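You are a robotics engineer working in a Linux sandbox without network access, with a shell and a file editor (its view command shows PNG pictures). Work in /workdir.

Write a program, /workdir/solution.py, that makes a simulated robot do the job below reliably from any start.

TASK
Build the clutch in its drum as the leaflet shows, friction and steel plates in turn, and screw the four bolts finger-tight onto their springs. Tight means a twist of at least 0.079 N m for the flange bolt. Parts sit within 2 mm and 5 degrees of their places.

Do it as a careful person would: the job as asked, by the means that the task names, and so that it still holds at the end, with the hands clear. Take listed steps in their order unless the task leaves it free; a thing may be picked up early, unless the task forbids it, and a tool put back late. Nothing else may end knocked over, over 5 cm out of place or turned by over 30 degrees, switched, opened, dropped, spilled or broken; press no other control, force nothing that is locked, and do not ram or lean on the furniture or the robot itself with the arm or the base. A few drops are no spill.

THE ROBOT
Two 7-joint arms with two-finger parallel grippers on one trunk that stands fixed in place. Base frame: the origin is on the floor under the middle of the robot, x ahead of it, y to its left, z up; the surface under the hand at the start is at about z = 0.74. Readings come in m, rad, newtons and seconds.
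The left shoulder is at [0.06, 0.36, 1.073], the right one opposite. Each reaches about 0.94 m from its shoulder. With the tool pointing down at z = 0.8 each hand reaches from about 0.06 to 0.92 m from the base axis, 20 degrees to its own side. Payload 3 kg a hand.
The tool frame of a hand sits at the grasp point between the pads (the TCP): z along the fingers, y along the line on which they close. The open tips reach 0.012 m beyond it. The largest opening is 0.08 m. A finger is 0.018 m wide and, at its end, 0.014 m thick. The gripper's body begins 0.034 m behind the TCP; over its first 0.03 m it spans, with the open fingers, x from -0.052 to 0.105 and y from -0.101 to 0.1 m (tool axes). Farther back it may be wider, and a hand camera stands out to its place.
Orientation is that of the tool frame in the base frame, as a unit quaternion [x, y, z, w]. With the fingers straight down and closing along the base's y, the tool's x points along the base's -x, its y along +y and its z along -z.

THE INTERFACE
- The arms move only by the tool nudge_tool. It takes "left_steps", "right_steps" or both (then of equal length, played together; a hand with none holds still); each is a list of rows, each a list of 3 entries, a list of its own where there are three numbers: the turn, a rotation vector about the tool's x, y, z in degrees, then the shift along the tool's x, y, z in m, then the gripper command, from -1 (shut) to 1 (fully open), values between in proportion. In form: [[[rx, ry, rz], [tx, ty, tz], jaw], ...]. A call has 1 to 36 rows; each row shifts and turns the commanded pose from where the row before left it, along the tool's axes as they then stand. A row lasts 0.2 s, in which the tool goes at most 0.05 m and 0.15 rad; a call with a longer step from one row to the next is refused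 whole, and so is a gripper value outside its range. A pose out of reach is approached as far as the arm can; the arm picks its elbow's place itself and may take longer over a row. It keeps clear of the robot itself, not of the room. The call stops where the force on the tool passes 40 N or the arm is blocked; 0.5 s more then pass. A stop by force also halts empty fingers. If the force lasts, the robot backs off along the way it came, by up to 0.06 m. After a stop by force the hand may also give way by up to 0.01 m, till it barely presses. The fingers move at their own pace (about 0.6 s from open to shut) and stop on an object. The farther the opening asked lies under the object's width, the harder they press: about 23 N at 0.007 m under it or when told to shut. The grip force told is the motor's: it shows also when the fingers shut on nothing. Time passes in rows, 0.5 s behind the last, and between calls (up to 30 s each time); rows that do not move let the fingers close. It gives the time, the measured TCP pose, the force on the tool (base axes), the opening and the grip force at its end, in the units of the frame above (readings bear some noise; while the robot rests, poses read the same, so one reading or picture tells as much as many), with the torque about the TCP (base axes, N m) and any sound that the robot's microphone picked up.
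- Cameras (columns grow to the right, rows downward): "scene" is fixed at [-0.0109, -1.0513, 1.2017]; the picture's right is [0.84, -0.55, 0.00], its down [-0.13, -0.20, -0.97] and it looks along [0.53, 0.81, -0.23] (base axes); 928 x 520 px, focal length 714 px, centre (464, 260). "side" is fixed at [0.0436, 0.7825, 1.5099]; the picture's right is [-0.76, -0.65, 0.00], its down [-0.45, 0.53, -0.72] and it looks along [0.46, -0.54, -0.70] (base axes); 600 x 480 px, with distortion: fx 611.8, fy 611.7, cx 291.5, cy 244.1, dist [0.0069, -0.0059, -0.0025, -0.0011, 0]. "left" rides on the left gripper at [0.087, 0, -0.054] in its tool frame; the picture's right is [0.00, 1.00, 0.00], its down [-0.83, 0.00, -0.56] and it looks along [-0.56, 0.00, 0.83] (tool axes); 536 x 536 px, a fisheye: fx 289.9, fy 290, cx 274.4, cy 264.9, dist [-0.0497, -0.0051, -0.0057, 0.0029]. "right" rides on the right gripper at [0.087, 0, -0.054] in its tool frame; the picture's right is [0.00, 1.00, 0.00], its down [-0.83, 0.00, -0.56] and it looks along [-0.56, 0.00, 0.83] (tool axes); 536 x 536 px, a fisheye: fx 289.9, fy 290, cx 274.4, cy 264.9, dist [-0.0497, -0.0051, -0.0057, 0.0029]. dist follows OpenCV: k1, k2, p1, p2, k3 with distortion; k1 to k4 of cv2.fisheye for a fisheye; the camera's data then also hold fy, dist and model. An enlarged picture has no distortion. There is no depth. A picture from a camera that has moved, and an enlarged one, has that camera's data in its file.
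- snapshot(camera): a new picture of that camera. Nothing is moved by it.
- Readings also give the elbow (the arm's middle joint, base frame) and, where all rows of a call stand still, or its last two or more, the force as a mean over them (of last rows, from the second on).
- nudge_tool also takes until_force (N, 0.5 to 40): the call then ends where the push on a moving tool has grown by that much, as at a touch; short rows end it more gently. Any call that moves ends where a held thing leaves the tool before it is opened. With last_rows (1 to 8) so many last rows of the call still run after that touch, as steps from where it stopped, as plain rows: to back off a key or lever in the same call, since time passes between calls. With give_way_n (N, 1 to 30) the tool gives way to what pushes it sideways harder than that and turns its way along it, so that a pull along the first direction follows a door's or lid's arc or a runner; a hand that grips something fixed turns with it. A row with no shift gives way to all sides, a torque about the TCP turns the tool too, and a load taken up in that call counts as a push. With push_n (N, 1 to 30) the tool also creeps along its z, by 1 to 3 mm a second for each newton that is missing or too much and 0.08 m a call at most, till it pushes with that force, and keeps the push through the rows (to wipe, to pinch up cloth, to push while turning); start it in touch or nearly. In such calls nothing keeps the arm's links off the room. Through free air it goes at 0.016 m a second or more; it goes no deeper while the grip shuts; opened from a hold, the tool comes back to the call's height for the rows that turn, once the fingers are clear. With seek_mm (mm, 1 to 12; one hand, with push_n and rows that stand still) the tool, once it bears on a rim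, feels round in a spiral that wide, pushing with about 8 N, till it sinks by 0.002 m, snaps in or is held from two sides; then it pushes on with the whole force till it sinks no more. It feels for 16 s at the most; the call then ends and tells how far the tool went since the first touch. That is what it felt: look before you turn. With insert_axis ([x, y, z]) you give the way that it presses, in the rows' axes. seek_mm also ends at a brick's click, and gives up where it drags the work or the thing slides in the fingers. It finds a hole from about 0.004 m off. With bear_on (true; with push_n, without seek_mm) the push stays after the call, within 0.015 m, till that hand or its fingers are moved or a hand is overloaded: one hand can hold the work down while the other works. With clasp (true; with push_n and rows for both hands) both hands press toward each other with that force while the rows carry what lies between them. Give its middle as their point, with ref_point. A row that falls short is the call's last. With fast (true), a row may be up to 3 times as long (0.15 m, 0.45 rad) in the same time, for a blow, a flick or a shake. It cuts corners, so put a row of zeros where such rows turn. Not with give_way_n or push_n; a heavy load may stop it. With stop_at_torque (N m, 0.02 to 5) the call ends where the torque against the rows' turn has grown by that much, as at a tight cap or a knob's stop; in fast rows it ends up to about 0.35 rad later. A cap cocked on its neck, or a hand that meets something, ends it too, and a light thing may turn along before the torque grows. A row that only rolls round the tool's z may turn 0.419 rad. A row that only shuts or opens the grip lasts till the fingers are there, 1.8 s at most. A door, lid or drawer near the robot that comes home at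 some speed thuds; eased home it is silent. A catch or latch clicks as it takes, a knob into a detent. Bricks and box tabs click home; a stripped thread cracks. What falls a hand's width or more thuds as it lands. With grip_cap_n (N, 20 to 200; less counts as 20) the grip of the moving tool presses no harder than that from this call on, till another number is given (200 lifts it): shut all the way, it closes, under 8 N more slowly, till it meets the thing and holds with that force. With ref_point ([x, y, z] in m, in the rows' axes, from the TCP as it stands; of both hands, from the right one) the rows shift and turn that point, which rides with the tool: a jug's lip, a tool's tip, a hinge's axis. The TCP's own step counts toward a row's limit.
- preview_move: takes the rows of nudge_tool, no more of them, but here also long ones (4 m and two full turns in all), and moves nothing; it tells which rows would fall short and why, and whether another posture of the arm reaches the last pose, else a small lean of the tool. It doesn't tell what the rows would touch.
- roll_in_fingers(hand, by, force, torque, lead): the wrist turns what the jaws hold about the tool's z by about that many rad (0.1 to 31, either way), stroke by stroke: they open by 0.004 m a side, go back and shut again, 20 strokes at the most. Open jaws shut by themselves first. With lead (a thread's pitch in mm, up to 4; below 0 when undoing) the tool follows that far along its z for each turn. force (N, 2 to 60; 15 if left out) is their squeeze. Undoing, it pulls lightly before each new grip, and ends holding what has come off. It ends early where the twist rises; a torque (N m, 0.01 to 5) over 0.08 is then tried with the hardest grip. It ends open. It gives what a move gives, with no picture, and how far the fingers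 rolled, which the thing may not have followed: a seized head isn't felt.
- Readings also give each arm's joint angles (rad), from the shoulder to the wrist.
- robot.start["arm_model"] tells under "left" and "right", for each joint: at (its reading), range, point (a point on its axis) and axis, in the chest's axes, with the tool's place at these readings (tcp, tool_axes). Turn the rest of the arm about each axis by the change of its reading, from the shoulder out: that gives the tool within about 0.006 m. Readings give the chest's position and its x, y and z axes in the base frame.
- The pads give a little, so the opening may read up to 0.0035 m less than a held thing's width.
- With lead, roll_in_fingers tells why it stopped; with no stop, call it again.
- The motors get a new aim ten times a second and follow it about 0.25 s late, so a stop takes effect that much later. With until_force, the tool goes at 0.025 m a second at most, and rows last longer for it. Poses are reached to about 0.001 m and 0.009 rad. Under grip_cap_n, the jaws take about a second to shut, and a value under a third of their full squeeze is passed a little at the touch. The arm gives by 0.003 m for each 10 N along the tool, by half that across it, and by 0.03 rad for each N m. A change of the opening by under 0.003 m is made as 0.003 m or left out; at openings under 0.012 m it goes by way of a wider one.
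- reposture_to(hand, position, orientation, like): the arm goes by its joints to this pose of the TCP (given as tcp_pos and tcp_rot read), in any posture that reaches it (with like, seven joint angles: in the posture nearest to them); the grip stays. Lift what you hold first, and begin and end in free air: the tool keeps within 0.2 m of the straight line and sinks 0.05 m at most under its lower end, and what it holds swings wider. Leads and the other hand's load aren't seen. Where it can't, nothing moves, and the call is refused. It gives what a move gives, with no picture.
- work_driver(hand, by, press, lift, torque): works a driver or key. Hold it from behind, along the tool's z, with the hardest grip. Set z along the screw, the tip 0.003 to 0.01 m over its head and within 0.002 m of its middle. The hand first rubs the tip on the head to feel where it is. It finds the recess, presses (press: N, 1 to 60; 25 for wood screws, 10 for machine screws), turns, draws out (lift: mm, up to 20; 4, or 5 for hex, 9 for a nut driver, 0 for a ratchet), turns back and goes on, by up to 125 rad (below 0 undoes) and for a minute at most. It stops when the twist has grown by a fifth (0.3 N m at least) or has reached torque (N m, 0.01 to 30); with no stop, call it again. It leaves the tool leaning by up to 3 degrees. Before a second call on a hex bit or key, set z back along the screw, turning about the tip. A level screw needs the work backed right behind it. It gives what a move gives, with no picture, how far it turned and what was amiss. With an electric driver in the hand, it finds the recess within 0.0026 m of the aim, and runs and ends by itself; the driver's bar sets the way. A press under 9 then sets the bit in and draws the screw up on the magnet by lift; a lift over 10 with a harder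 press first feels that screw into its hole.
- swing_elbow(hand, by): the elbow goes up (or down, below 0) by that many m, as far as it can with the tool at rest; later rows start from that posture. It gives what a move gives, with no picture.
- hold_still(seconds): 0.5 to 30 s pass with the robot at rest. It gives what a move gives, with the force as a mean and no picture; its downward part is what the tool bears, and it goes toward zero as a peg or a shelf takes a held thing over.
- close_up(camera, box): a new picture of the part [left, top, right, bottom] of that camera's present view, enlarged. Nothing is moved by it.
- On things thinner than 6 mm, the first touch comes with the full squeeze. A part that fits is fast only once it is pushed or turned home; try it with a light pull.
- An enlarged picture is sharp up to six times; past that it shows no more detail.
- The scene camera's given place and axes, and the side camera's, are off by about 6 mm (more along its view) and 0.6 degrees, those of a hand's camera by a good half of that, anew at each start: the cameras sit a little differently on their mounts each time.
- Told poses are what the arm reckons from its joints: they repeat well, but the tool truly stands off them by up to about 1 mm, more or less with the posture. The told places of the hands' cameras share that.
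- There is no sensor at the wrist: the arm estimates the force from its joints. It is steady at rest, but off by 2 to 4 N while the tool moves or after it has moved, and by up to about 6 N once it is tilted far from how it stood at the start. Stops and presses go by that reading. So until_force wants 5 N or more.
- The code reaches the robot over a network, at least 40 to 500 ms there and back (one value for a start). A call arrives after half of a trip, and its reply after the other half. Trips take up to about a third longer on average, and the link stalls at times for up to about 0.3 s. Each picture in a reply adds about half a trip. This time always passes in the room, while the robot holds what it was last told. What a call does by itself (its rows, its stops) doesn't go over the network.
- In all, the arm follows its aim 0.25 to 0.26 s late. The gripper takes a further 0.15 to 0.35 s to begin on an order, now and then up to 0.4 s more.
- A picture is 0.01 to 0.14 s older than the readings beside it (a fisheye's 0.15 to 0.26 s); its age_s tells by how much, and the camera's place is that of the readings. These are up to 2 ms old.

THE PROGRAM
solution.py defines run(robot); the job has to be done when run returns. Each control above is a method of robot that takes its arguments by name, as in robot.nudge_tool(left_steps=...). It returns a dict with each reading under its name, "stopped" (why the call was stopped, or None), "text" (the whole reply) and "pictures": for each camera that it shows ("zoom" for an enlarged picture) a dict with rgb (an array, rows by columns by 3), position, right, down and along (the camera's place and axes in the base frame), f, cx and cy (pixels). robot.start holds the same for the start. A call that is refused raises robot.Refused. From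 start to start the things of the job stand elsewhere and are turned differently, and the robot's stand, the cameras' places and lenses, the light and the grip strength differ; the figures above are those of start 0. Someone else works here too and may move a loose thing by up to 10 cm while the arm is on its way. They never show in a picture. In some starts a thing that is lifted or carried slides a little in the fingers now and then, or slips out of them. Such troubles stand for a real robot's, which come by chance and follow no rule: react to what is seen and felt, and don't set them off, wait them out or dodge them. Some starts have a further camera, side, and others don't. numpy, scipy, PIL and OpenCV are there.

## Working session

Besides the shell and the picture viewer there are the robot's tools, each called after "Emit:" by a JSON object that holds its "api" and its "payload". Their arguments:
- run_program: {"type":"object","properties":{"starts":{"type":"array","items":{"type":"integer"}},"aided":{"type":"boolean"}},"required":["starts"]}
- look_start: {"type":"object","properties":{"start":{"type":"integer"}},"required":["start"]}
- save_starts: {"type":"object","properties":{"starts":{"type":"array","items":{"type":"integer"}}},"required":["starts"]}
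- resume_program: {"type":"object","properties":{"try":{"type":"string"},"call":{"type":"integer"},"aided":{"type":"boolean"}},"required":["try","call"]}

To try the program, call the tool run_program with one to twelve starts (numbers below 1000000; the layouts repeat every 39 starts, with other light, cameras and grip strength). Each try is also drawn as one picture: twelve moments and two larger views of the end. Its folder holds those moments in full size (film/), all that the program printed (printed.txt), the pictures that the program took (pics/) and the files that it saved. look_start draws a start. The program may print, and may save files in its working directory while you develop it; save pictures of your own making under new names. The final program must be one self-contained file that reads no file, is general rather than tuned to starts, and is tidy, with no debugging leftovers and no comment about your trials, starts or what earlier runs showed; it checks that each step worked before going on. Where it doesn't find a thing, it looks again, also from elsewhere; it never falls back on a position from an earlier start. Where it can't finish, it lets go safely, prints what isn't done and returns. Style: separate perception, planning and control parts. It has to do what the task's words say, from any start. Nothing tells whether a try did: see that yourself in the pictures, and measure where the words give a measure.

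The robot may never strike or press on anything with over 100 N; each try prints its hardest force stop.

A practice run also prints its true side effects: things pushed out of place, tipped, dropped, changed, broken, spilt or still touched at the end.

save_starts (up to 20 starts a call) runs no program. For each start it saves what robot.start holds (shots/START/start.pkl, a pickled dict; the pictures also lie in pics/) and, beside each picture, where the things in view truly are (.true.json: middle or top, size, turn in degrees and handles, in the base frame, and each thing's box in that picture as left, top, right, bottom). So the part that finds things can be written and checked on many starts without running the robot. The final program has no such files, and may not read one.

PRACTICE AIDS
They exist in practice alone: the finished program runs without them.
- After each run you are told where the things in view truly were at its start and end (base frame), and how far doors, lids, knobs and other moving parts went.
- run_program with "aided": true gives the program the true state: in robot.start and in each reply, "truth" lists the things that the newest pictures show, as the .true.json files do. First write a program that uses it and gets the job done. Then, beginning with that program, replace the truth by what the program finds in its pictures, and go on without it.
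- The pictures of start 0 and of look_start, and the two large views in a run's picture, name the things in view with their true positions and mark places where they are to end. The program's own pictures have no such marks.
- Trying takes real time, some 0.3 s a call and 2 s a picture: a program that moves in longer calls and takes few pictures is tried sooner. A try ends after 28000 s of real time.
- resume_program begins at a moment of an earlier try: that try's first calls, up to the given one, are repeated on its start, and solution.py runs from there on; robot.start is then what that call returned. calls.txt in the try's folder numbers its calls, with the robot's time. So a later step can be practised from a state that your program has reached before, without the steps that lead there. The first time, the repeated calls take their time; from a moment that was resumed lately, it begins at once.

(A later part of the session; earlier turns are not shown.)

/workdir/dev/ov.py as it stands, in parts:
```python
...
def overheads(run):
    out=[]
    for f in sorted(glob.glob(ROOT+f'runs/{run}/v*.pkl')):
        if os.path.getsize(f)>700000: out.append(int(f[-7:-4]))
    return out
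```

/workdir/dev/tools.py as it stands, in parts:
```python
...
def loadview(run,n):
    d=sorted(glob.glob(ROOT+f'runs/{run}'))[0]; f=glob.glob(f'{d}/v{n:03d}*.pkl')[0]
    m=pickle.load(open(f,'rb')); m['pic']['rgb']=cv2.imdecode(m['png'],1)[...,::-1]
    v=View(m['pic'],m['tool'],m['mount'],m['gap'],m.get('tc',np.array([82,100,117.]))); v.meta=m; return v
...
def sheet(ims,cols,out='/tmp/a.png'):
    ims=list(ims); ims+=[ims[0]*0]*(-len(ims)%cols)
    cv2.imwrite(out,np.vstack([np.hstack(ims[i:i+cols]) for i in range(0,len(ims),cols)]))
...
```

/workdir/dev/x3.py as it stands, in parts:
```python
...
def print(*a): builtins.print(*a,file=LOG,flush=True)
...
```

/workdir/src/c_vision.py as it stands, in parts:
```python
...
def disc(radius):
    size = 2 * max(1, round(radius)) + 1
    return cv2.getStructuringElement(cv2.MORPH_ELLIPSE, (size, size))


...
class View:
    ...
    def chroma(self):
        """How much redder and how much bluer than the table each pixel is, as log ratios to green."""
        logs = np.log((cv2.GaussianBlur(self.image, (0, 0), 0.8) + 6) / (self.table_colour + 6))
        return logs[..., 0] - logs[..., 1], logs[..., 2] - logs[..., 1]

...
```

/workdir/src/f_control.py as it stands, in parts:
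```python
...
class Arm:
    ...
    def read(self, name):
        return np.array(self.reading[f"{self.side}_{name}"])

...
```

```bash
cd /workdir && cat src/a_geometry.py src/b_shapes.py src/f_control.py
```

```text
"""Builds a multi-plate clutch in its drum and screws down its four spring bolts.

Parts of this file: geometry, shapes, perception, planning, control and the job itself.
Lengths are in mm and angles in degrees, except in calls to the robot. A pose is a 4 x 4 matrix.
"""
import collections
import contextlib
import copy
import functools
import itertools

import cv2
import numpy as np
from scipy.spatial import ConvexHull
from scipy.spatial.transform import Rotation

# ======================================================================================
# Geometry
# ======================================================================================

X, Y, Z = np.eye(3)
inverse = np.linalg.inv
length = np.linalg.norm


def unit(vectors):
    return vectors / (length(vectors, axis=-1, keepdims=True) + 1e-12)


def shift(vector):
    pose = np.eye(4)
    pose[:3, 3] = vector
    return pose


def turn(rotation_vector):
    pose = np.eye(4)
    pose[:3, :3] = cv2.Rodrigues(np.radians(np.asarray(rotation_vector, float)))[0]
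    return pose


def rotation_of(pose):
    return Rotation.from_matrix(pose[:3, :3]).as_rotvec(degrees=True)


def place(pose):
    return pose[..., :3, 3]


def axis(pose):
    return pose[..., :3, 2]


def carry(pose, points):
    return np.asarray(points, float) @ pose[:3, :3].T + pose[:3, 3]


def bearing(vector):
    return np.degrees(np.arctan2(vector[..., 1], vector[..., 0]))


def heading(pose):
    """The turn about z that is left of a pose when its lean is taken out."""
    return np.degrees(np.arctan2(pose[..., 1, 0] - pose[..., 0, 1], pose[..., 0, 0] + pose[..., 1, 1]))


def angle_between(a, b):
    return np.degrees(np.arctan2(length(np.cross(a, b)), np.dot(a, b)))


def lean(pose):
    return np.degrees(np.arccos(np.clip(pose[..., 2, 2], -1, 1)))


def swing(a, b):
    """The shortest turn that takes direction a to direction b."""
    return turn(unit(np.cross(a, b)) * angle_between(a, b))


def wrap(angle, period=360.0):
    return (angle + period / 2) % period - period / 2


def polar(radius, angle, height=0.0):
    radius, angle, height = np.broadcast_arrays(radius, np.radians(angle), height)
    return np.stack([radius * np.cos(angle), radius * np.sin(angle), height], axis=-1)


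def span(first, last, step):
    """Numbers from first to last that lie at most `step` apart."""
    return np.linspace(first, last, int(np.ceil(abs(last - first) / step)) + 1)


def spread(reach, step):
    return np.arange(-(reach // step), reach // step + 1) * step


def grid(step, *reaches):
    return np.stack(np.meshgrid(*[spread(reach, step) for reach in reaches]), axis=-1).reshape(-1, len(reaches))


def raised(pose, height):
    return shift(height * Z) @ pose


def at_height(pose, height):
    return raised(pose, height - pose[2, 3])


def spun(pose, period, step):
    """The pose turned about its own axis in steps, all through one period."""
    return [pose @ turn(angle * Z) for angle in np.arange(0, max(period, step), step)]


DOWN = turn(180 * Y)


# ======================================================================================
# Shapes: what the parts and the hand look like.
# Edges are rows of a point and its tangent; tubes are (x, y, inner r, outer r, foot, top).
# ======================================================================================

def line(a, b, count):
    a, b = np.asarray(a, float), np.asarray(b, float)
    along = ((np.arange(count) + 0.5) / count * 0.9 + 0.05)[:, None]
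    return np.c_[a + (b - a) * along, np.tile(unit(b - a), (count, 1))]


def polyline(corners, count):
    return np.vstack([line(a, b, count) for a, b in zip(corners, corners[1:])])


def arc(radius, height, count, first=0.0, last=360.0, centre=(0, 0, 0)):
    angles = first + (last - first) * (np.arange(count) + 0.5) / count
    return np.c_[polar(radius, angles, height) + centre, polar(1.0, angles + 90)]


def around(count, *edges, first=0.0):
    pairs = np.vstack(edges).reshape(-1, 3)
    return np.vstack([carry(turn((first + 360 * k / count) * Z), pairs) for k in range(count)]).reshape(-1, 6)


def mirrored(*edges):
    edges = np.vstack(edges)
    return np.vstack([edges, edges * [1, -1, 1, 1, -1, 1]])


def flanks(barrel, eye):
    """The two lines in which an upright cylinder shows against its background."""
    x, y, radius, foot, top = barrel
    to_eye = eye[:2] - (x, y)
    half = np.degrees(np.arccos(min(1.0, radius / (length(to_eye) + 1e-9))))
    rims = polar(radius, bearing(to_eye) + np.array([-half, half])) + (x, y, 0)
    return np.vstack([line(rim + foot * Z, rim + top * Z, int(np.clip(top - foot, 2, 10))) for rim in rims])


def hidden_by_tubes(tubes, points, eye, skin=0.3):
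    sight = eye - points
    rise = np.where(abs(sight[:, 2]) < 1e-6, 1e-6, sight[:, 2])
    hidden = np.zeros(len(points), bool)
    for x, y, inner, outer, foot, top in tubes:
        enter, leave = np.sort(np.clip([(foot + skin - points[:, 2]) / rise, (top - skin - points[:, 2]) / rise], 0, 1), 0)
        start, way = points[:, :2] - (x, y), sight[:, :2]
        nearest = np.clip(-(start * way).sum(1) / ((way * way).sum(1) + 1e-9), enter, leave)
        near, first, last = (length(start + way * t[:, None], axis=1) for t in (nearest, enter, leave))
        hidden |= (leave > enter) & (near < outer - skin) & (np.maximum(first, last) > inner + skin)
    return hidden


def hidden_by_boxes(boxes, points, eye):
    sight = eye - points + 1e-9
    hidden = np.zeros(len(points), bool)
    for low, high in boxes:
        a, b = (low - points) / sight, (high - points) / sight
        hidden |= np.minimum(a, b).max(1).clip(0, None) < np.maximum(a, b).min(1).clip(None, 1)
    return hidden


def tube_skin(x, y, inner, outer, foot, top, step=0.9):
    hoops = [(radius, height) for radius in span(inner, outer, step) for height in (foot, top)]
    hoops += [(outer, height) for height in span(foot, top, step)]
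    return np.vstack([polar(radius, span(0, 360, 57 * step / (radius + 0.1)), height)
                      for radius, height in hoops]) + (x, y, 0)


def box_skin(low, high, step=0.9):
    sides = [span(a, b, step) for a, b in zip(low, high)]
    faces = [np.meshgrid(*[side[[0, -1]] if side is flat else side for side in sides]) for flat in sides]
    return np.vstack([np.stack(face, axis=-1).reshape(-1, 3) for face in faces])


class Shape:
    """A rigid thing, with z as its axis and z = 0 at its foot. It looks alike every `period` degrees.

    Its tubes hide what lies behind them, its barrels show as two flanks, and its skin is what a hand can hit.
    """

    def __init__(self, name, period, edges, tubes=(), barrels=(), bumps=(), resting_leans=()):
        self.name, self.period, self.resting_leans = name, period, resting_leans
        self.tubes, self.barrels = tubes, barrels
        self.fixed_edges = np.vstack(edges)
        self.skin = np.vstack([tube_skin(*tube) for tube in tubes] + list(bumps))
        self.hull = self.skin[ConvexHull(self.skin).vertices]
        self.radius, self.height = length(self.hull[:, :2], axis=1).max(), self.hull[:, 2].max()
        self.small = self.radius < 20

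    def edges(self, eye):
        """The edges that can be seen from the eye, which is given in the part's own frame."""
        edges = np.vstack([self.fixed_edges] + [flanks(barrel, eye) for barrel in self.barrels])
        return edges[~hidden_by_tubes(self.tubes, edges[:, :3], eye)]


class Coil(Shape):
    """A spring. It is known by the outline of its blue patch, as its turns give too many like edges."""

    def __init__(self, name, radius, wire, height):
        rims = [arc(radius, level, 40) for level in (1.4 * wire, height - 1.4 * wire)]
        super().__init__(name, 0, rims, [(0, 0, radius - wire, radius + wire, 0, height)],
                         [(0, 0, radius + 0.85 * wire, 2 * wire, height - 2 * wire)], resting_leans=(90,))
        self.wire = wire

    def edges(self, eye):
        points, tangents = self.fixed_edges[:, :3], self.fixed_edges[:, 3:]
        sight, outward = eye - points, unit(points * (1, 1, 0))
        endward = np.sign(points[:, 2:] - self.height / 2) * Z
        across = unit(np.cross(tangents, sight))
        across *= np.sign((across * (outward + endward)).sum(1, keepdims=True))
        on_outline = ((sight * outward).sum(1) > 0) != ((sight * endward).sum(1) > 0)
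        return np.vstack([np.c_[points + self.wire * across, tangents][on_outline], flanks(self.barrels[0], eye)])


class Helix(Shape):
    """The wire of a spring, as it shows from close by. It has risen to the heights after so many turns."""

    def __init__(self, name, radius, wire, turns, heights):
        angles = span(0, 360 * turns[-1], 13)
        core = polar(radius, angles, np.interp(angles / 360, turns, heights))
        super().__init__(name, 360, [np.c_[core, unit(np.gradient(core, axis=0))]], bumps=[core])
        self.wire = wire

    def edges(self, eye):
        core, tangents = self.fixed_edges[:, :3], self.fixed_edges[:, 3:]
        across = self.wire * unit(np.cross(tangents, eye - core))
        edges = np.vstack([np.c_[core + side * across, tangents] for side in (1, -1)])
        apart = length(core - eye, axis=1) ** 2 - (unit(edges[:, :3] - eye) @ (core - eye).T) ** 2
        return edges[apart.min(1) > (0.95 * self.wire) ** 2]


POSTS = polar(27.0, 45 + 90 * np.arange(4))
BASE_HALF, BASE_TOP, DRUM_FLOOR, HUB_TOP, DRUM_TOP = 84.0, 8.0, 34.0, 59.4, 65.3

DRUM = Shape("drum", 90, [
    around(8, mirrored(
        polyline([polar(63.07, 22.5, DRUM_TOP), (62.3, 8.76, DRUM_TOP), (57.84, 8.76, DRUM_TOP),
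                  polar(58.47, 22.5, DRUM_TOP)], 4),
        line((62.6, 6.76, DRUM_FLOOR), (62.6, 6.76, 61.5), 6),
        line((56.02, 6.76, DRUM_FLOOR), (56.02, 6.76, 61.5), 6),
        line((56.02, 6.76, 61.5), polar(56.4, 22.5, 61.5), 3))),
    around(4, line((7.0, -7.0, 46.4), (7.0, 7.0, 46.4), 4), line((5.05, -5.05, 49.4), (5.05, 5.05, 49.4), 4),
           line((BASE_HALF, -BASE_HALF, BASE_TOP), (BASE_HALF, BASE_HALF, BASE_TOP), 20))],
    [(0, 0, 57, 61, 8, 64), (0, 0, 0, 70, 8, 24), (0, 0, 0, 61, 8, 33), (0, 0, 0, 7, 8, 47)],
    bumps=[tube_skin(0, 0, 57, 63, 8, DRUM_TOP), tube_skin(0, 0, 69, 72, 8, 24),
           box_skin((-BASE_HALF, -BASE_HALF, 0), (BASE_HALF, BASE_HALF, BASE_TOP))]
    + [tube_skin(x, y, 0, 6.2, 8, 12.8) for x in (-72.8, 72.8) for y in (-72.8, 72.8)])

HUB = Shape("hub", 90, [
    arc(53.8, 4.4, 60), arc(34.83, 26.3, 48), arc(13.06, 24.0, 20), arc(4.25, 24.0, 12),
    around(12, arc(39.9, 26.3, 2, -6, 6)),
    around(12, line((42.7, -5, 23), (42.7, 5, 23), 2), line((42.7, -5, 4.4), (42.7, 5, 4.4), 2),
           line((40.74, -2.6, 26.3), (40.74, 2.6, 26.3), 1),
           mirrored(line((42.7, 5, 4.4), (42.7, 5, 23), 3), line((42.7, 5, 23), (40.74, 2.6, 26.3), 1)), first=15),
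    around(4, arc(3.69, 47.1, 12, centre=POSTS[0]), arc(2.87, 46.3, 12, centre=POSTS[0]))],
    [(0, 0, 0, 53.8, 0, 4.4), (0, 0, 34.83, 39.9, 0, 26.3), (0, 0, 4, 13.76, 0, 24)]
    + [(x, y, 4, 5.2, 0, 47.1) for x, y, _ in POSTS],
    [(0, 0, 13.76, 4, 24)] + [(x, y, 5.2, 20, 47) for x, y, _ in POSTS])

FRICTION = Shape("friction plate", 45, [
    around(24, arc(44.54, 3, 2, -5.5, 5.5), arc(54.2, 3, 2, -5.5, 5.5),
           mirrored(line(polar(44.54, 6.63, 3), polar(54.2, 6.63, 3), 2))),
    around(8, line((61.7, -6.06, 2.8), (61.7, 6.06, 2.8), 7), mirrored(line((55, 6.06, 2.8), (61.7, 6.06, 2.8), 5)))],
    [(0, 0, 44.3, 54.3, 0, 3)],
    bumps=[carry(way, box_skin((54, -6, 0), (61.7, 6, 3))) for way in spun(np.eye(4), 360, 45)])

STEEL = Shape("steel plate", 30, [
    arc(54, 2, 84),
    around(12, arc(43.63, 2, 4, 9, 21), line((40.75, -4.66, 2), (40.75, 4.66, 2), 4),
           mirrored(line((40.75, 4.66, 2), (43.35, 4.66, 2), 2)))],
    [(0, 0, 43.6, 54, 0, 2)])

COVER = Shape("pressure plate", 90, [
    arc(54, 9.5, 60), arc(54, 0, 60), around(4, arc(5.54, 9.5, 16, centre=POSTS[0])),
    arc(10.65, 22.4, 24), arc(4.49, 22.4, 16)],
    [(0, 0, 0, 54, 0, 9.5), (0, 0, 0, 11.43, 0, 22.4)], [(0, 0, 11.43, 9.5, 22.4)])

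PIN = Shape("lifter pin", 0, [arc(8.98, 9.1, 40), arc(8.98, 7, 20), arc(3, 25.9, 20), arc(3.35, 0, 10)],
            [(0, 0, 0, 3.97, 0, 24), (0, 0, 0, 9, 7, 9.1), (0, 0, 0, 3, 0, 26)],
            [(0, 0, 3.97, 9.1, 24), (0, 0, 3.97, 1, 7)], resting_leans=(52, 108))

BOLT = Shape("bolt", 60, [
    arc(9.48, 19.85, 36), arc(9.4, 18.1, 36), arc(2.9, 0.8, 10),
    around(6, line((6, -3.46, 27.85), (6, 3.46, 27.85), 5), line((6, 3.46, 20), (6, 3.46, 27.8), 3))],
    [(0, 0, 0, 2.95, 0, 20), (0, 0, 0, 9.5, 18.1, 19.85), (0, 0, 0, 6.2, 18.1, 27.85)], [(0, 0, 2.95, 1, 18)],
    resting_leans=(70, 112))

SPRING = Coil("spring", 7.22, 1.0, 26.0)
SPRING_WIRE = Helix("spring wire", 7.1, 1.1, (0, 0.85, 6.15, 7), (1.1, 1.55, 24.45, 24.9))

ORDER = [HUB] + 3 * [FRICTION, STEEL] + [FRICTION, PIN, COVER] + 4 * [SPRING] + 4 * [BOLT]

RIM = Shape("rim of a large part", 0, [arc(54, 0, 60)], bumps=[tube_skin(0, 0, 53, 54, -1, 0)])

BOARD_TOP, RAIL_TOP = 8.0, 16.0
RAILS = Shape("rails", 180, [around(2, mirrored(
    line((0, 24, 0), (56, 24, 0), 14), line((0, 32, 0), (56, 32, 0), 14), line((56, 24, 0), (56, 32, 0), 3)))],
    bumps=[box_skin((-56, y - 4, -8), (56, y + 4, 0)) for y in (-28, 28)])

PEGS = ([(x, y, 3.0, 6.7, BOARD_TOP, 28.0) for x, y in ((-40, -45), (-40, 0), (-40, 45), (0, -45))]
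        + [(x, y, 0.0, 4.7, BOARD_TOP, 15.3) for x, y in ((40, -45), (40, 0), (40, 45), (0, 45))]
        + [(0, 0, 4.4, 6.9, BOARD_TOP, 17.0)])
PEGBOARD = Shape("pegboard", 360, [
    around(2, polyline([(57.5, -67.5, BOARD_TOP), (57.5, 67.5, BOARD_TOP), (-57.5, 67.5, BOARD_TOP)], 16)),
    *[arc(radius, top, 8, centre=(x, y, 0)) for x, y, *radii, _, top in PEGS for radius in radii if radius]],
    PEGS, bumps=[box_skin((-57.5, -67.5, 0), (57.5, 67.5, BOARD_TOP))])

LEAFLET = Shape("leaflet", 360, [mirrored(polyline([(0, 110, 3), (0, 210, 3), (20, 210, 37.6)], 25))],
                bumps=[carry(shift(3 * Z) @ turn(30 * Y), box_skin((0, -210, 0), (3, 210, 300))),
                       box_skin((150, -210, 263), (260, 210, 264))])

FINGER_LINES = np.array([
    [8.78, -14.22, 9.23, 8.86, -14.24, -5.36], [8.83, -9.32, 10.0, 8.9, -9.3, -5.1],
    [8.81, -14.9, -4.63, 10.29, -24.35, -21.08], [10.37, -25.09, -21.32, 10.37, -25.12, -29.98],
    [9.15, -7.9, -5.82, -7.31, -7.91, -5.76], [9.01, -7.42, -5.12, 10.22, -16.73, -21.16],
    [10.39, -11.46, -23.15, 10.33, -11.4, -30.48], [7.52, -11.95, 10.98, 6.71, -3.02, 11.28],
    [-9.05, -6.48, -5.22, -8.85, -1.49, -5.19], [8.97, -6.01, -5.44, 8.92, -1.01, -5.39],
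    [10.83, -14.08, -22.78, 9.58, -11.59, -22.49]])
TIP = 12.2
CAMERA_MOUNT = shift((86.7, 0, -53.8)) @ turn(-34.215 * Y) @ turn(90 * Z)


HAND_SKIN = np.vstack([box_skin(low, high, step) for low, high, step in [
    ((-25, -104, -60), (25, 104, -32), 5.5), ((-35, -107, -112), (35, 104, -60), 9), ((-55, -16, -88), (-26, 16, -44), 5.5),
    ((-48, -104, -160), (48, 92, -108), 12), ((-55, -55, -270), (55, 55, -160), 20)]]
    + [carry(CAMERA_MOUNT, box_skin((-16, -16, -34), (16, 16, 0), 5.5))])


def finger_edges(gap):
    return mirrored(*[line(ends[:3] - gap / 2 * Y, ends[3:] - gap / 2 * Y, 8) for ends in FINGER_LINES])


def hand_boxes(gap):
    """The fingers and the palm as boxes (low corner, high corner) in the tool frame."""
    half = gap / 2
    finger = [((-9, half, -5), (9, half + 14.3, TIP)), ((-10, half + 2, -13), (10, half + 20, -5)),
              ((-10.6, half + 6, -34), (10.6, half + 25.2, -13))]
    boxes = [np.sort(np.array(box) * (1, side, 1), axis=0) for box in finger for side in (1, -1)]
    return boxes + [np.array([(-32, -101, -100), (32, 101, -34)], float)]


@functools.cache
def finger_skin(gap):
    return np.vstack([box_skin(*box, 2.5 if box[1, 2] > 0 else 4.0) for box in hand_boxes(gap)[:-1]])


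# ======================================================================================
# Control: moving an arm, gripping, and taking pictures with its camera
# ======================================================================================

class Setback(Exception):
    """A step did not work out; the scene has to be looked at again."""


class Arm:
    def __init__(self, robot, side):
        self.robot, self.side = robot, side
        self.reach = Reach(robot.start, side)
        self.lens = robot.start["pictures"][side]
        self.mount, self.untwisted, self.table_colour = CAMERA_MOUNT, False, None
        self.reading = robot.start
        self.opening, self.cramped = 80.0, False

    def call(self, control, **arguments):
        try:
            return getattr(self.robot, control)(**arguments)
        except self.robot.Refused as refusal:
            raise Setback(f"{control} was refused: {refusal}") from refusal

    def read(self, name):
        return np.array(self.reading[f"{self.side}_{name}"])

    @property
    def pose(self):
        pose = shift(1000 * self.read("tcp_pos"))
        pose[:3, :3] = Rotation.from_quat(self.read("tcp_rot")).as_matrix()
        return pose

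    @property
    def gap(self):
        return 1000 * float(self.read("finger_gap"))

    def rows(self, poses):
        steps = [inverse(a) @ b for a, b in zip([self.pose] + poses, poses)]
        return [[rotation_of(step).tolist(), (place(step) / 1000).tolist(), self.opening / 40 - 1] for step in steps]

    def follow(self, poses, **options):
        """Goes through the poses, one to a row; gives the reason for a stop, if there was one."""
        rows = self.rows(poses)
        for first in range(0, len(rows), 36):
            self.reading = self.call("nudge_tool", **{f"{self.side}_steps": rows[first:first + 36]}, **options)
            if "left the tool" in (self.reading["stopped"] or ""):
                raise Setback(f"a part slipped out of the {self.side} hand")
            if self.reading["stopped"]:
                return self.reading["stopped"]
        return None

    def move(self, *goals, pace=1.0):
        poses = [pose for a, b in zip((self.pose,) + goals, goals) for pose in self.reach.glide(a, b, pace)]
        stop = self.follow(poses + 2 * poses[-1:])
        miss = inverse(goals[-1]) @ self.pose
        if stop or length(place(miss)) > 12 or length(rotation_of(miss)) > 5:
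            self.cramped = "force" not in (stop or "")
            raise Setback(f"the {self.side} arm did not arrive: {stop or 'it fell short'}")

    def unwind(self, height):
        """Takes the hand up to that height, and the arm back to the posture it started in."""
        self.follow(self.reach.glide(self.pose, at_height(self.pose, max(height, self.pose[2, 3])), 0.5))
        position, orientation, joints = (list(self.robot.start[f"{self.side}_{name}"]) for name in ("tcp_pos", "tcp_rot", "joint angles"))
        self.cramped = False
        self.reading = self.call("reposture_to", hand=self.side, position=position, orientation=orientation, like=joints)

    def feel_to(self, goal, force=7):
        """Goes slowly towards the goal, and stops at a touch."""
        self.follow(self.reach.glide(self.pose, goal, 0.12), until_force=force)

    def seek(self, radius):
        """Lets the held part feel for its hole, straight down."""
        self.follow([self.pose] * 3, push_n=8, seek_mm=radius, insert_axis=(-self.pose[2, :3]).tolist())

    def screw(self, angle, torque):
        """Turns a bolt with the fingers; gives the reason for a stop, if there was one."""
        self.reading = self.call("roll_in_fingers", hand=self.side, by=angle, torque=torque, lead=float(np.sign(angle)))
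        self.opening = self.gap
        if "nothing" in (self.reading["stopped"] or ""):
            raise Setback("the fingers lost the bolt")
        return self.reading["stopped"]

    def trim(self, goal, tolerance=0.25):
        """Works the hand onto the goal with a dying wobble, which overcomes the friction in the joints."""
        wobble = [shift((1 - k / 9) * polar(1.8, 120 * k, (-1) ** k)) for k in range(10)]
        for _ in range(3):
            miss = inverse(goal) @ self.pose
            if length(place(miss)) < tolerance and length(rotation_of(miss)) < 2 * tolerance:
                return
            self.follow([step @ goal for step in wobble] + [goal] * 2)

    def set_opening(self, opening):
        self.opening = float(np.clip(opening, 0, 80))
        self.follow([self.pose] * 3)

    def holds_something(self):
        self.set_opening(0)
        return self.gap > 1.2

    def lens_pixels(self, points):
        seen = carry(inverse(self.pose @ self.mount), points)
        off_axis = np.arctan2(length(seen[:, :2], axis=1), seen[:, 2])
        bent = off_axis * np.polyval(np.r_[self.lens["dist"][::-1], 1], off_axis ** 2)
        return unit(seen[:, :2]) * bent[:, None] * self.lens["f"] + (self.lens["cx"], self.lens["cy"])

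    def look(self, points):
        """An enlarged view that takes in the points."""
        pixels = self.lens_pixels(points).clip(8, np.array(self.lens["rgb"].shape[1::-1]) - 9)
        box = np.r_[pixels.min(0) - 4, pixels.max(0) + 4].round().astype(int).tolist()
        picture = self.call("close_up", camera=self.side, box=box)["pictures"]["zoom"]
        tool = self.pose
        axes = np.c_[picture["right"], picture["down"], picture["along"]]
        tool[:3, :3] = Rotation.from_matrix(axes @ CAMERA_MOUNT[:3, :3].T).as_matrix()
        return View(picture, tool, self.mount, self.gap, self.table_colour)

    def calibrate(self):
        self.mount, views = CAMERA_MOUNT, []
        for opening in (30, 80):
            self.set_opening(opening)
            for finger in np.split(finger_edges(self.gap)[:, :3], 2):
                views.append(self.look(carry(self.pose, (finger[:, None] + grid(7, 7, 7, 7)).reshape(-1, 3))))
        self.mount, support = find_mount(views)
        return support
```

```bash
cd /workdir && ls dev && cat dev/debug.py dev/noscrew.py dev/drops.py dev/tools.py dev/ov.py build.sh dev/brief.sh; ls; nproc; free -g
```

```text
brief.sh
cal1.py
cal2.pkl
cal2.py
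cal3.py
cal4.py
cal5.pkl
cal5.py
debug.py
drops.py
e1.py
e2.py
e2lib.py
e3.py
e4.py
e5.py
e6.py
e7.py
e8.py
ed.py
g1.py
g2.py
g3.py
g4.py
g_job_018.py.bak
lay.py
lg.sh
mem.py
mkstate.py
noscrew.py
ov.py
pfit.py
r1.py
s1.py
s2.py
show.py
simplan.py
st.py
tools.py
vis0.py
why.py
x1.py
x2.py
x3.py
xlib.py


import pickle, time as _time, traceback
np.set_printoptions(precision=1, suppress=True, linewidth=200)
_LOG = open('log.txt', 'w'); _N = [0, 0]; _TR = [None]
def _f(x): return f'{x:.2f}' if isinstance(x, (float, np.floating)) else '(' + ' '.join(f'{v:.1f}' for v in x.ravel()) + ')' if isinstance(x, np.ndarray) else x
def log(*a): print(f'c{_N[1]}', *map(_f, a), file=_LOG, flush=True)
def six(T): return np.r_[place(T), rotation_of(T)]
def pos(T): return np.r_[place(T), heading(T), lean(T)]
def _save(v, pic, mount, side):
    v.n = _N[0]; _N[0] += 1
    pickle.dump(dict(pic=pic, png=cv2.imencode('.png', np.uint8(np.clip(v.rgb, 0, 255))[..., ::-1])[1], tool=v.tool, mount=mount, gap=v.gap, side=side, tc=v.table_colour, truth=_TR[0]), open(f'v{v.n:03d}.pkl', 'wb'))
def _wrap(cls, name, after=None, before=None):
    old = getattr(cls, name) if cls else globals()[name]
    def new(*a, **k):
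        if before: before(*a, **k)
        r = old(*a, **k)
        if after: after(r, *a, **k)
        return r
    setattr(cls, name, new) if cls else globals().__setitem__(name, new)
_pic = lambda v: dict(f=v.focal, cx=v.centre[0] + .5, cy=v.centre[1] + .5)
_wrap(Arm, 'look', lambda v, s, *a: _save(v, _pic(v), s.mount, s.side))
_wrap(Lookout, 'overhead_view', lambda v, s, arm, *a: _save(v, _pic(v), inverse(v.tool) @ v.camera, arm.side))
_FITS = []; _Q = [0]
def _true(th):
    c = [t for t in (_TR[0] or []) if isinstance(t, dict) and th.shape.name in t.get('name', '') and 'centre' in t]
    if not c: return ''
    t = min(c, key=lambda t: length(np.array(t['centre']) * 1000 - th.middle)); d = th.middle - np.array(t['centre']) * 1000
    return f"err{_f(d)} T{t.get('tilt')}" if length(d) < 30 else ''
def _fit(r, shape, guesses, offsets, step, views, *a, **k):
    if not _Q[0]: log('    fit', len(_FITS), shape.name[:6], [v.n for v in views], pos(r.pose), 's', r.support, _true(r))
    _FITS.append((shape.name, r.pose, [v.n for v in views], r.support, guesses[len(guesses) // 2])); pickle.dump(_FITS, open('fits.pkl', 'wb'))
_wrap(None, 'locate', _fit)
for _n in ('find_small_parts', 'find_large_parts', 'find_rails', 'find_boards', 'find_again'): _wrap(None, _n, lambda *a, **k: _Q.__setitem__(0, 0), lambda *a, **k: _Q.__setitem__(0, 1))
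_wrap(Arm, 'calibrate', lambda r, s: log('cal', s.side, r, six(s.mount @ inverse(CAMERA_MOUNT))))
_wrap(Arm, 'feel_to', lambda r, s, g, *a: log('    feel', s.side[0], 'miss', place(s.pose) - place(g), 'F', s.read('wrist_force'), 'j', s.read('joint angles')))
_wrap(Arm, 'seek', lambda r, s, *a: log('    seek', place(s.pose), s.read('wrist_force')), lambda s, *a: log('    seek from', place(s.pose)))
_wrap(Lookout, 'survey', lambda r, s, *a: log('SURVEY level', s.scene.level, 'rails', len(s.scene.rails), *[f'{t.shape.name[:3]}({t.middle[0]:.0f},{t.middle[1]:.0f},L{lean(t.pose):.0f},{t.support:.2f})' for t in s.scene.loose]))
_wrap(Fitter, 'pick', lambda r, s, arm, t: log('    held gap', arm.gap), lambda s, arm, t: log('  pick', t.thing.shape.name[:3], arm.side, 'cost', t.cost, 'grasp', t.grasp.cost, 'w', t.grasp.width, 'firm' * t.grasp.firm, 'seat' * int(t.to_seat), pos(t.start @ t.grasp.tool @ DOWN), '->', pos(t.goal @ t.grasp.tool @ DOWN)))
_H = [None]
_wrap(Load, 'check', lambda r, s: log('    slid', np.r_[place(s.hold) - place(_H[0]), rotation_of(s.hold @ inverse(_H[0]))]), lambda s: _H.__setitem__(0, s.hold))
_wrap(None, 'find_clutch', lambda r, sc, *a: sc.built and log('    play', ' '.join(f'{x:.2f}' for x in pos(sc.built[0].seat)[[0, 1, 3]])))
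_wrap(Fitter, 'ease_down', None, lambda s, t: log('  EASE', pos(t.pose), 'high', bearing(-axis(t.pose))))
_wrap(Fitter, 'let_go', None, lambda s, arm, t: log('    let go', pos(t.pose), 'tool', pos(arm.pose @ DOWN)[3:]))
def _state(s):
    sc = s.scene; T = lambda t: t and (t.shape.name, t.pose, t.support, t.seat)
    d = {k: [T(t) for t in v] if k != 'boards' and isinstance(v, list) else T(v) if isinstance(v, Thing) else v for k, v in vars(sc).items()}
    pickle.dump((d, [(a.mount, a.table_colour, a.opening, a.untwisted) for a in s.hands.arms]), open(f'state{_N[1]}.pkl', 'wb'))
def _restore(s, blob):
    d, arms = pickle.loads(blob); S = {x.name: x for x in globals().values() if isinstance(x, Shape)}; T = lambda t: Thing(S[t[0]], *t[1:])
    for k, v in d.items(): setattr(s.scene, k, [T(t) for t in v] if k != 'boards' and isinstance(v, list) else T(v) if isinstance(v, tuple) else v)
    for a, x in zip(s.hands.arms, arms): a.mount, a.table_colour, a.opening, a.untwisted = (x + (False,))[:4]
_wrap(Job, 'fit_part', None, lambda s, shape: (_state(s), log('PART', len(s.scene.built), shape.name, 't', s.hands.left.robot.last['time'], 'cpu', _time.process_time())))
_wrap(None, 'find_twist', lambda r, *a: log('twist', r))
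_wrap(Job, 'settle', lambda r, s, **k: log('  seated', not s.pending))
_wrap(Job, 'work', lambda r, s: log('DONE left', len(r), 't', s.hands.left.robot.last['time']))
_STATE = None
_init = Job.__init__
def _init2(s, robot):
    if _STATE: _N[1] = _STATE[0]
    _init(s, Spy(robot))
    if _STATE: _restore(s, _STATE[1])
Job.__init__ = _init2
_wrap(Setback, '__init__', lambda r, s, *a: log('SETBACK', *a))
class Spy:
    def __init__(s, robot):
        s.robot = robot; s.start = s.last = dict(robot.start); s.Refused = robot.Refused
        if 'left' not in s.start['pictures'] or 'left_tcp_pos' not in s.start:
            r = {h: s.snapshot(camera=h) for h in ('left', 'right')}
            s.start = {**s.start, **s.hold_still(seconds=0.5), 'pictures': {h: r[h]['pictures'][h] for h in r}}
    def __getattr__(s, name):
        def call(**k):
            _N[1] += 1
            try: r = getattr(s.robot, name)(**k)
            except s.Refused as e: log('REFUSED', name, e); raise
            if 'time' in r: s.last = r
            if r.get('truth'): _TR[0] = r['truth']
            extra = {a: b for a, b in r.items() if b is not None and a not in ('pictures', 'text', 'truth', 'time') and not any(w in a for w in ('tcp_', 'joint', 'elbow', 'chest', '_torque', 'wrist', 'finger_gap', 'grasp_force'))}
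            if r.get('stopped') or name == 'roll_in_fingers' or 'seek_mm' in k or any('sound' in x or 'heard' in x for x in r): log('    !', name, extra)
            return r
        return call
_run = run
def run(robot):
    try: _run(robot)
    except Exception: log('CRASH', traceback.format_exc()[-900:]); print('CRASH')
BOLT_HOME = 77.2
Arm.screw = lambda s, *a: 'torque asked'
Job.PATIENCE = 5
_RNG = np.random.default_rng(); _travel = Hands.travel; _DROPPED = set()
def _travel2(s, arm, goal, load=None):
    n = len(s.scene.built)
    if load and n not in _DROPPED and _RNG.random() < _PDROP.get(load.shape, 0):
        _DROPPED.add(n)
        goals = tuple(s.planner(arm).route(arm.pose, goal, arm.gap, carry(load.hold, load.shape.skin[::20])))
        poses = [pose for a, b in zip((arm.pose,) + goals, goals) for pose in arm.reach.glide(a, b, 0.7)]
        k = int(_RNG.integers(0, len(poses))); rows = arm.rows((poses + 4 * poses[-1:])[:k + 4])
        for r in rows[k:]: r[2] = min(1, (arm.gap + 9) / 40 - 1)
        for i in range(0, len(rows), 36): arm.reading = arm.call('nudge_tool', **{f'{arm.side}_steps': rows[i:i + 36]})
        log('FORCED', k, len(poses), pos(load.thing.pose)); raise Setback('forced')
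    _travel(s, arm, goal, load)
Hands.travel = _travel2
_PDROP = {HUB: .6, FRICTION: .3, STEEL: .4, PIN: .3, COVER: .6, SPRING: .5, BOLT: .5}
import sys,os,glob,pickle,json,time
ROOT='/workdir/'
for f in sorted(glob.glob(ROOT+'src/[a-y]_*.py')): exec(compile(open(f).read(),f,'exec'))
np.set_printoptions(precision=2,suppress=True,linewidth=200)
def oldview(f,mount=CAMERA_MOUNT):
    d=pickle.load(open(ROOT+f,'rb'))
    cam=shift(d['position']*1000); cam[:3,:3]=Rotation.from_matrix(np.array([d['right'],d['down'],d['along']]).T).as_matrix()
    return View(d,cam@inverse(CAMERA_MOUNT),mount,d['gap']*1000,np.array([82,100,117.]))
def loadview(run,n):
    d=sorted(glob.glob(ROOT+f'runs/{run}'))[0]; f=glob.glob(f'{d}/v{n:03d}*.pkl')[0]
    m=pickle.load(open(f,'rb')); m['pic']['rgb']=cv2.imdecode(m['png'],1)[...,::-1]
    v=View(m['pic'],m['tool'],m['mount'],m['gap'],m.get('tc',np.array([82,100,117.]))); v.meta=m; return v
def six(T): return np.r_[place(T),rotation_of(T)]
def draw(v,things=(),k=1.5,gain=1.3,others=(),pts=None,rot=True):
    im=cv2.resize(cv2.convertScaleAbs(v.image[...,::-1],alpha=gain),None,fx=k,fy=k,interpolation=cv2.INTER_CUBIC)
    sets=[v.edges_of(t.shape,t.pose,[o for o in others if o is not t])[0] for t in things]+([] if pts is None else [pts])
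    for P,c in zip(sets,itertools.cycle([(0,255,0),(0,0,255),(255,255,0),(255,0,255),(0,255,255)])):
        for u in v.project(P): cv2.circle(im,tuple(int(x) for x in np.clip((u+.5)*k*16-8,-1e6,1e6)),13,c,-1,cv2.LINE_AA,4)
    return im[::-1,::-1].copy() if rot else im
def sheet(ims,cols,out='/tmp/a.png'):
    ims=list(ims); ims+=[ims[0]*0]*(-len(ims)%cols)
    cv2.imwrite(out,np.vstack([np.hstack(ims[i:i+cols]) for i in range(0,len(ims),cols)]))
def pos(T): return np.r_[place(T), heading(T), lean(T)]
SH={s.name:s for s in list(globals().values()) if isinstance(s,Shape)}
def fits(run): return pickle.load(open(sorted(glob.glob(ROOT+f'runs/{run}'))[0]+'/fits.pkl','rb'))
def loadscene(run,call):
    d,arms=pickle.load(open(ROOT+f'runs/{run}/state{call}.pkl','rb')); sc=Scene(); T=lambda t:Thing(SH[t[0]],*t[1:])
    for k,v in d.items(): setattr(sc,k,[T(t) for t in v] if k!='boards' and isinstance(v,list) else T(v) if isinstance(v,tuple) else v)
    return sc
def states(run): return sorted(int(f.split('state')[-1][:-4]) for f in glob.glob(ROOT+f'runs/{run}/state*.pkl'))
def reaches(): 
    st=pickle.load(open(ROOT+'shots/0/start.pkl','rb')); return [Reach(st,s) for s in('left','right')]
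def tell(t):
    if not t: return 'NONE'
    a,b=t.start@t.grasp.tool@DOWN,t.goal@t.grasp.tool@DOWN
    return f"{t.thing.shape.name[:3]}({t.thing.middle[0]:.0f},{t.thing.middle[1]:.0f},L{lean(t.thing.pose):.0f}) {t.side[0]} c{t.cost:.1f} g{t.grasp.cost:.1f} w{t.grasp.width:.0f} {heading(a):.0f}/{lean(a):.0f}->{heading(b):.0f}/{lean(b):.0f} "+('seat' if t.to_seat else f'rest{lean(t.goal):.0f}')
exec(open('/workdir/dev/tools.py').read())
def overheads(run):
    out=[]
    for f in sorted(glob.glob(ROOT+f'runs/{run}/v*.pkl')):
        if os.path.getsize(f)>700000: out.append(int(f[-7:-4]))
    return out
#!/bin/bash
# usage: build.sh [extra dev files]
cd /workdir; cat src/[a-y]_*.py "$@" > solution.py; python -m py_compile solution.py && wc -l solution.py
#!/bin/bash
for r in "$@"; do echo "== $r"; grep -E "PART|seek from|SETBACK|EASE|pick |CRASH|DONE|SURVEY|REFUSED" /workdir/runs/$r/log.txt | awk '
$2=="PART"{printf "| %s#%s ",substr($4,1,3),$3; next}
$2=="pick"{ if($6>9 || $4=="right" && $3!="pre") printf "%s:%s:c%.0f%s%s ",$3,substr($4,1,1),$6,($0~/firm/?"":"GRAB"),($0~/seat/?"":">rest"); next}
$2=="seek"{printf "seek "; next}
$2=="EASE"{printf "EASE@%s ",$1; next}
$2=="SURVEY"{printf "survey(%d) ",NF-6; next}
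$2=="SETBACK"{ if($0~/left the tool|slipped out/) printf "DROP@%s ",$1; else {c=$1; $1="";$2=""; printf "[%s%s] ",c,substr($0,2,70)}; next}
{printf "%s ",$0}'; echo; done
__pycache__
build.sh
dev
mont.py
pics
runs
shots
solution.py
src
start0
summ.py
2
               total        used        free      shared  buff/cache   available
Mem:               3           0           3           0           0           3
Swap:              0           0           0
```

```bash
cd /workdir && cat > /tmp/t1.py <<'EOF'
exec(open('/workdir/dev/ov.py').read())
for r in (4,5,9,10,26,37):
    print(r, overheads(f'021_start{r}'))
ims=[]
for r,ns in ((4,overheads('021_start4')[-3:]),(10,overheads('021_start10')[-3:])):
    for n in ns:
        v=loadview(f'021_start{r}',n)
        red,blue=v.chroma(); c=v.colours
        m=((red-blue>0.2)&~c['wood']&~c['red'])|c['brown']
        m=cv2.morphologyEx(np.uint8(m),cv2.MORPH_OPEN,disc(3))
        im=cv2.convertScaleAbs(v.image[...,::-1],alpha=1.3); im2=im.copy(); im2[m>0]=(0,255,0)
        ims.append(cv2.resize(cv2.addWeighted(im,.6,im2,.4,0),None,fx=.55,fy=.55,interpolation=cv2.INTER_AREA))
sheet(ims,3)
EOF
python /tmp/t1.py
```

```text
4 [10, 21, 28, 79, 86, 93, 118, 125, 132, 146, 153, 160, 174, 181, 188, 200, 207, 214, 223, 230, 237]
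5 [10, 21, 28, 57, 64, 71, 158, 165, 172]
9 [10, 21, 28, 48, 55, 62, 112, 119, 126]
10 [10, 21, 28, 49, 56, 63, 84, 91, 98, 111, 118, 125, 134, 141, 148, 159, 166, 173, 184, 191, 198, 207, 214, 221]
26 [10, 21, 28, 63, 70, 77, 104, 111, 118]
37 [10, 21, 28, 70, 77, 84, 112, 119, 126, 183, 190, 197, 217, 224, 231, 282, 289, 296]
```

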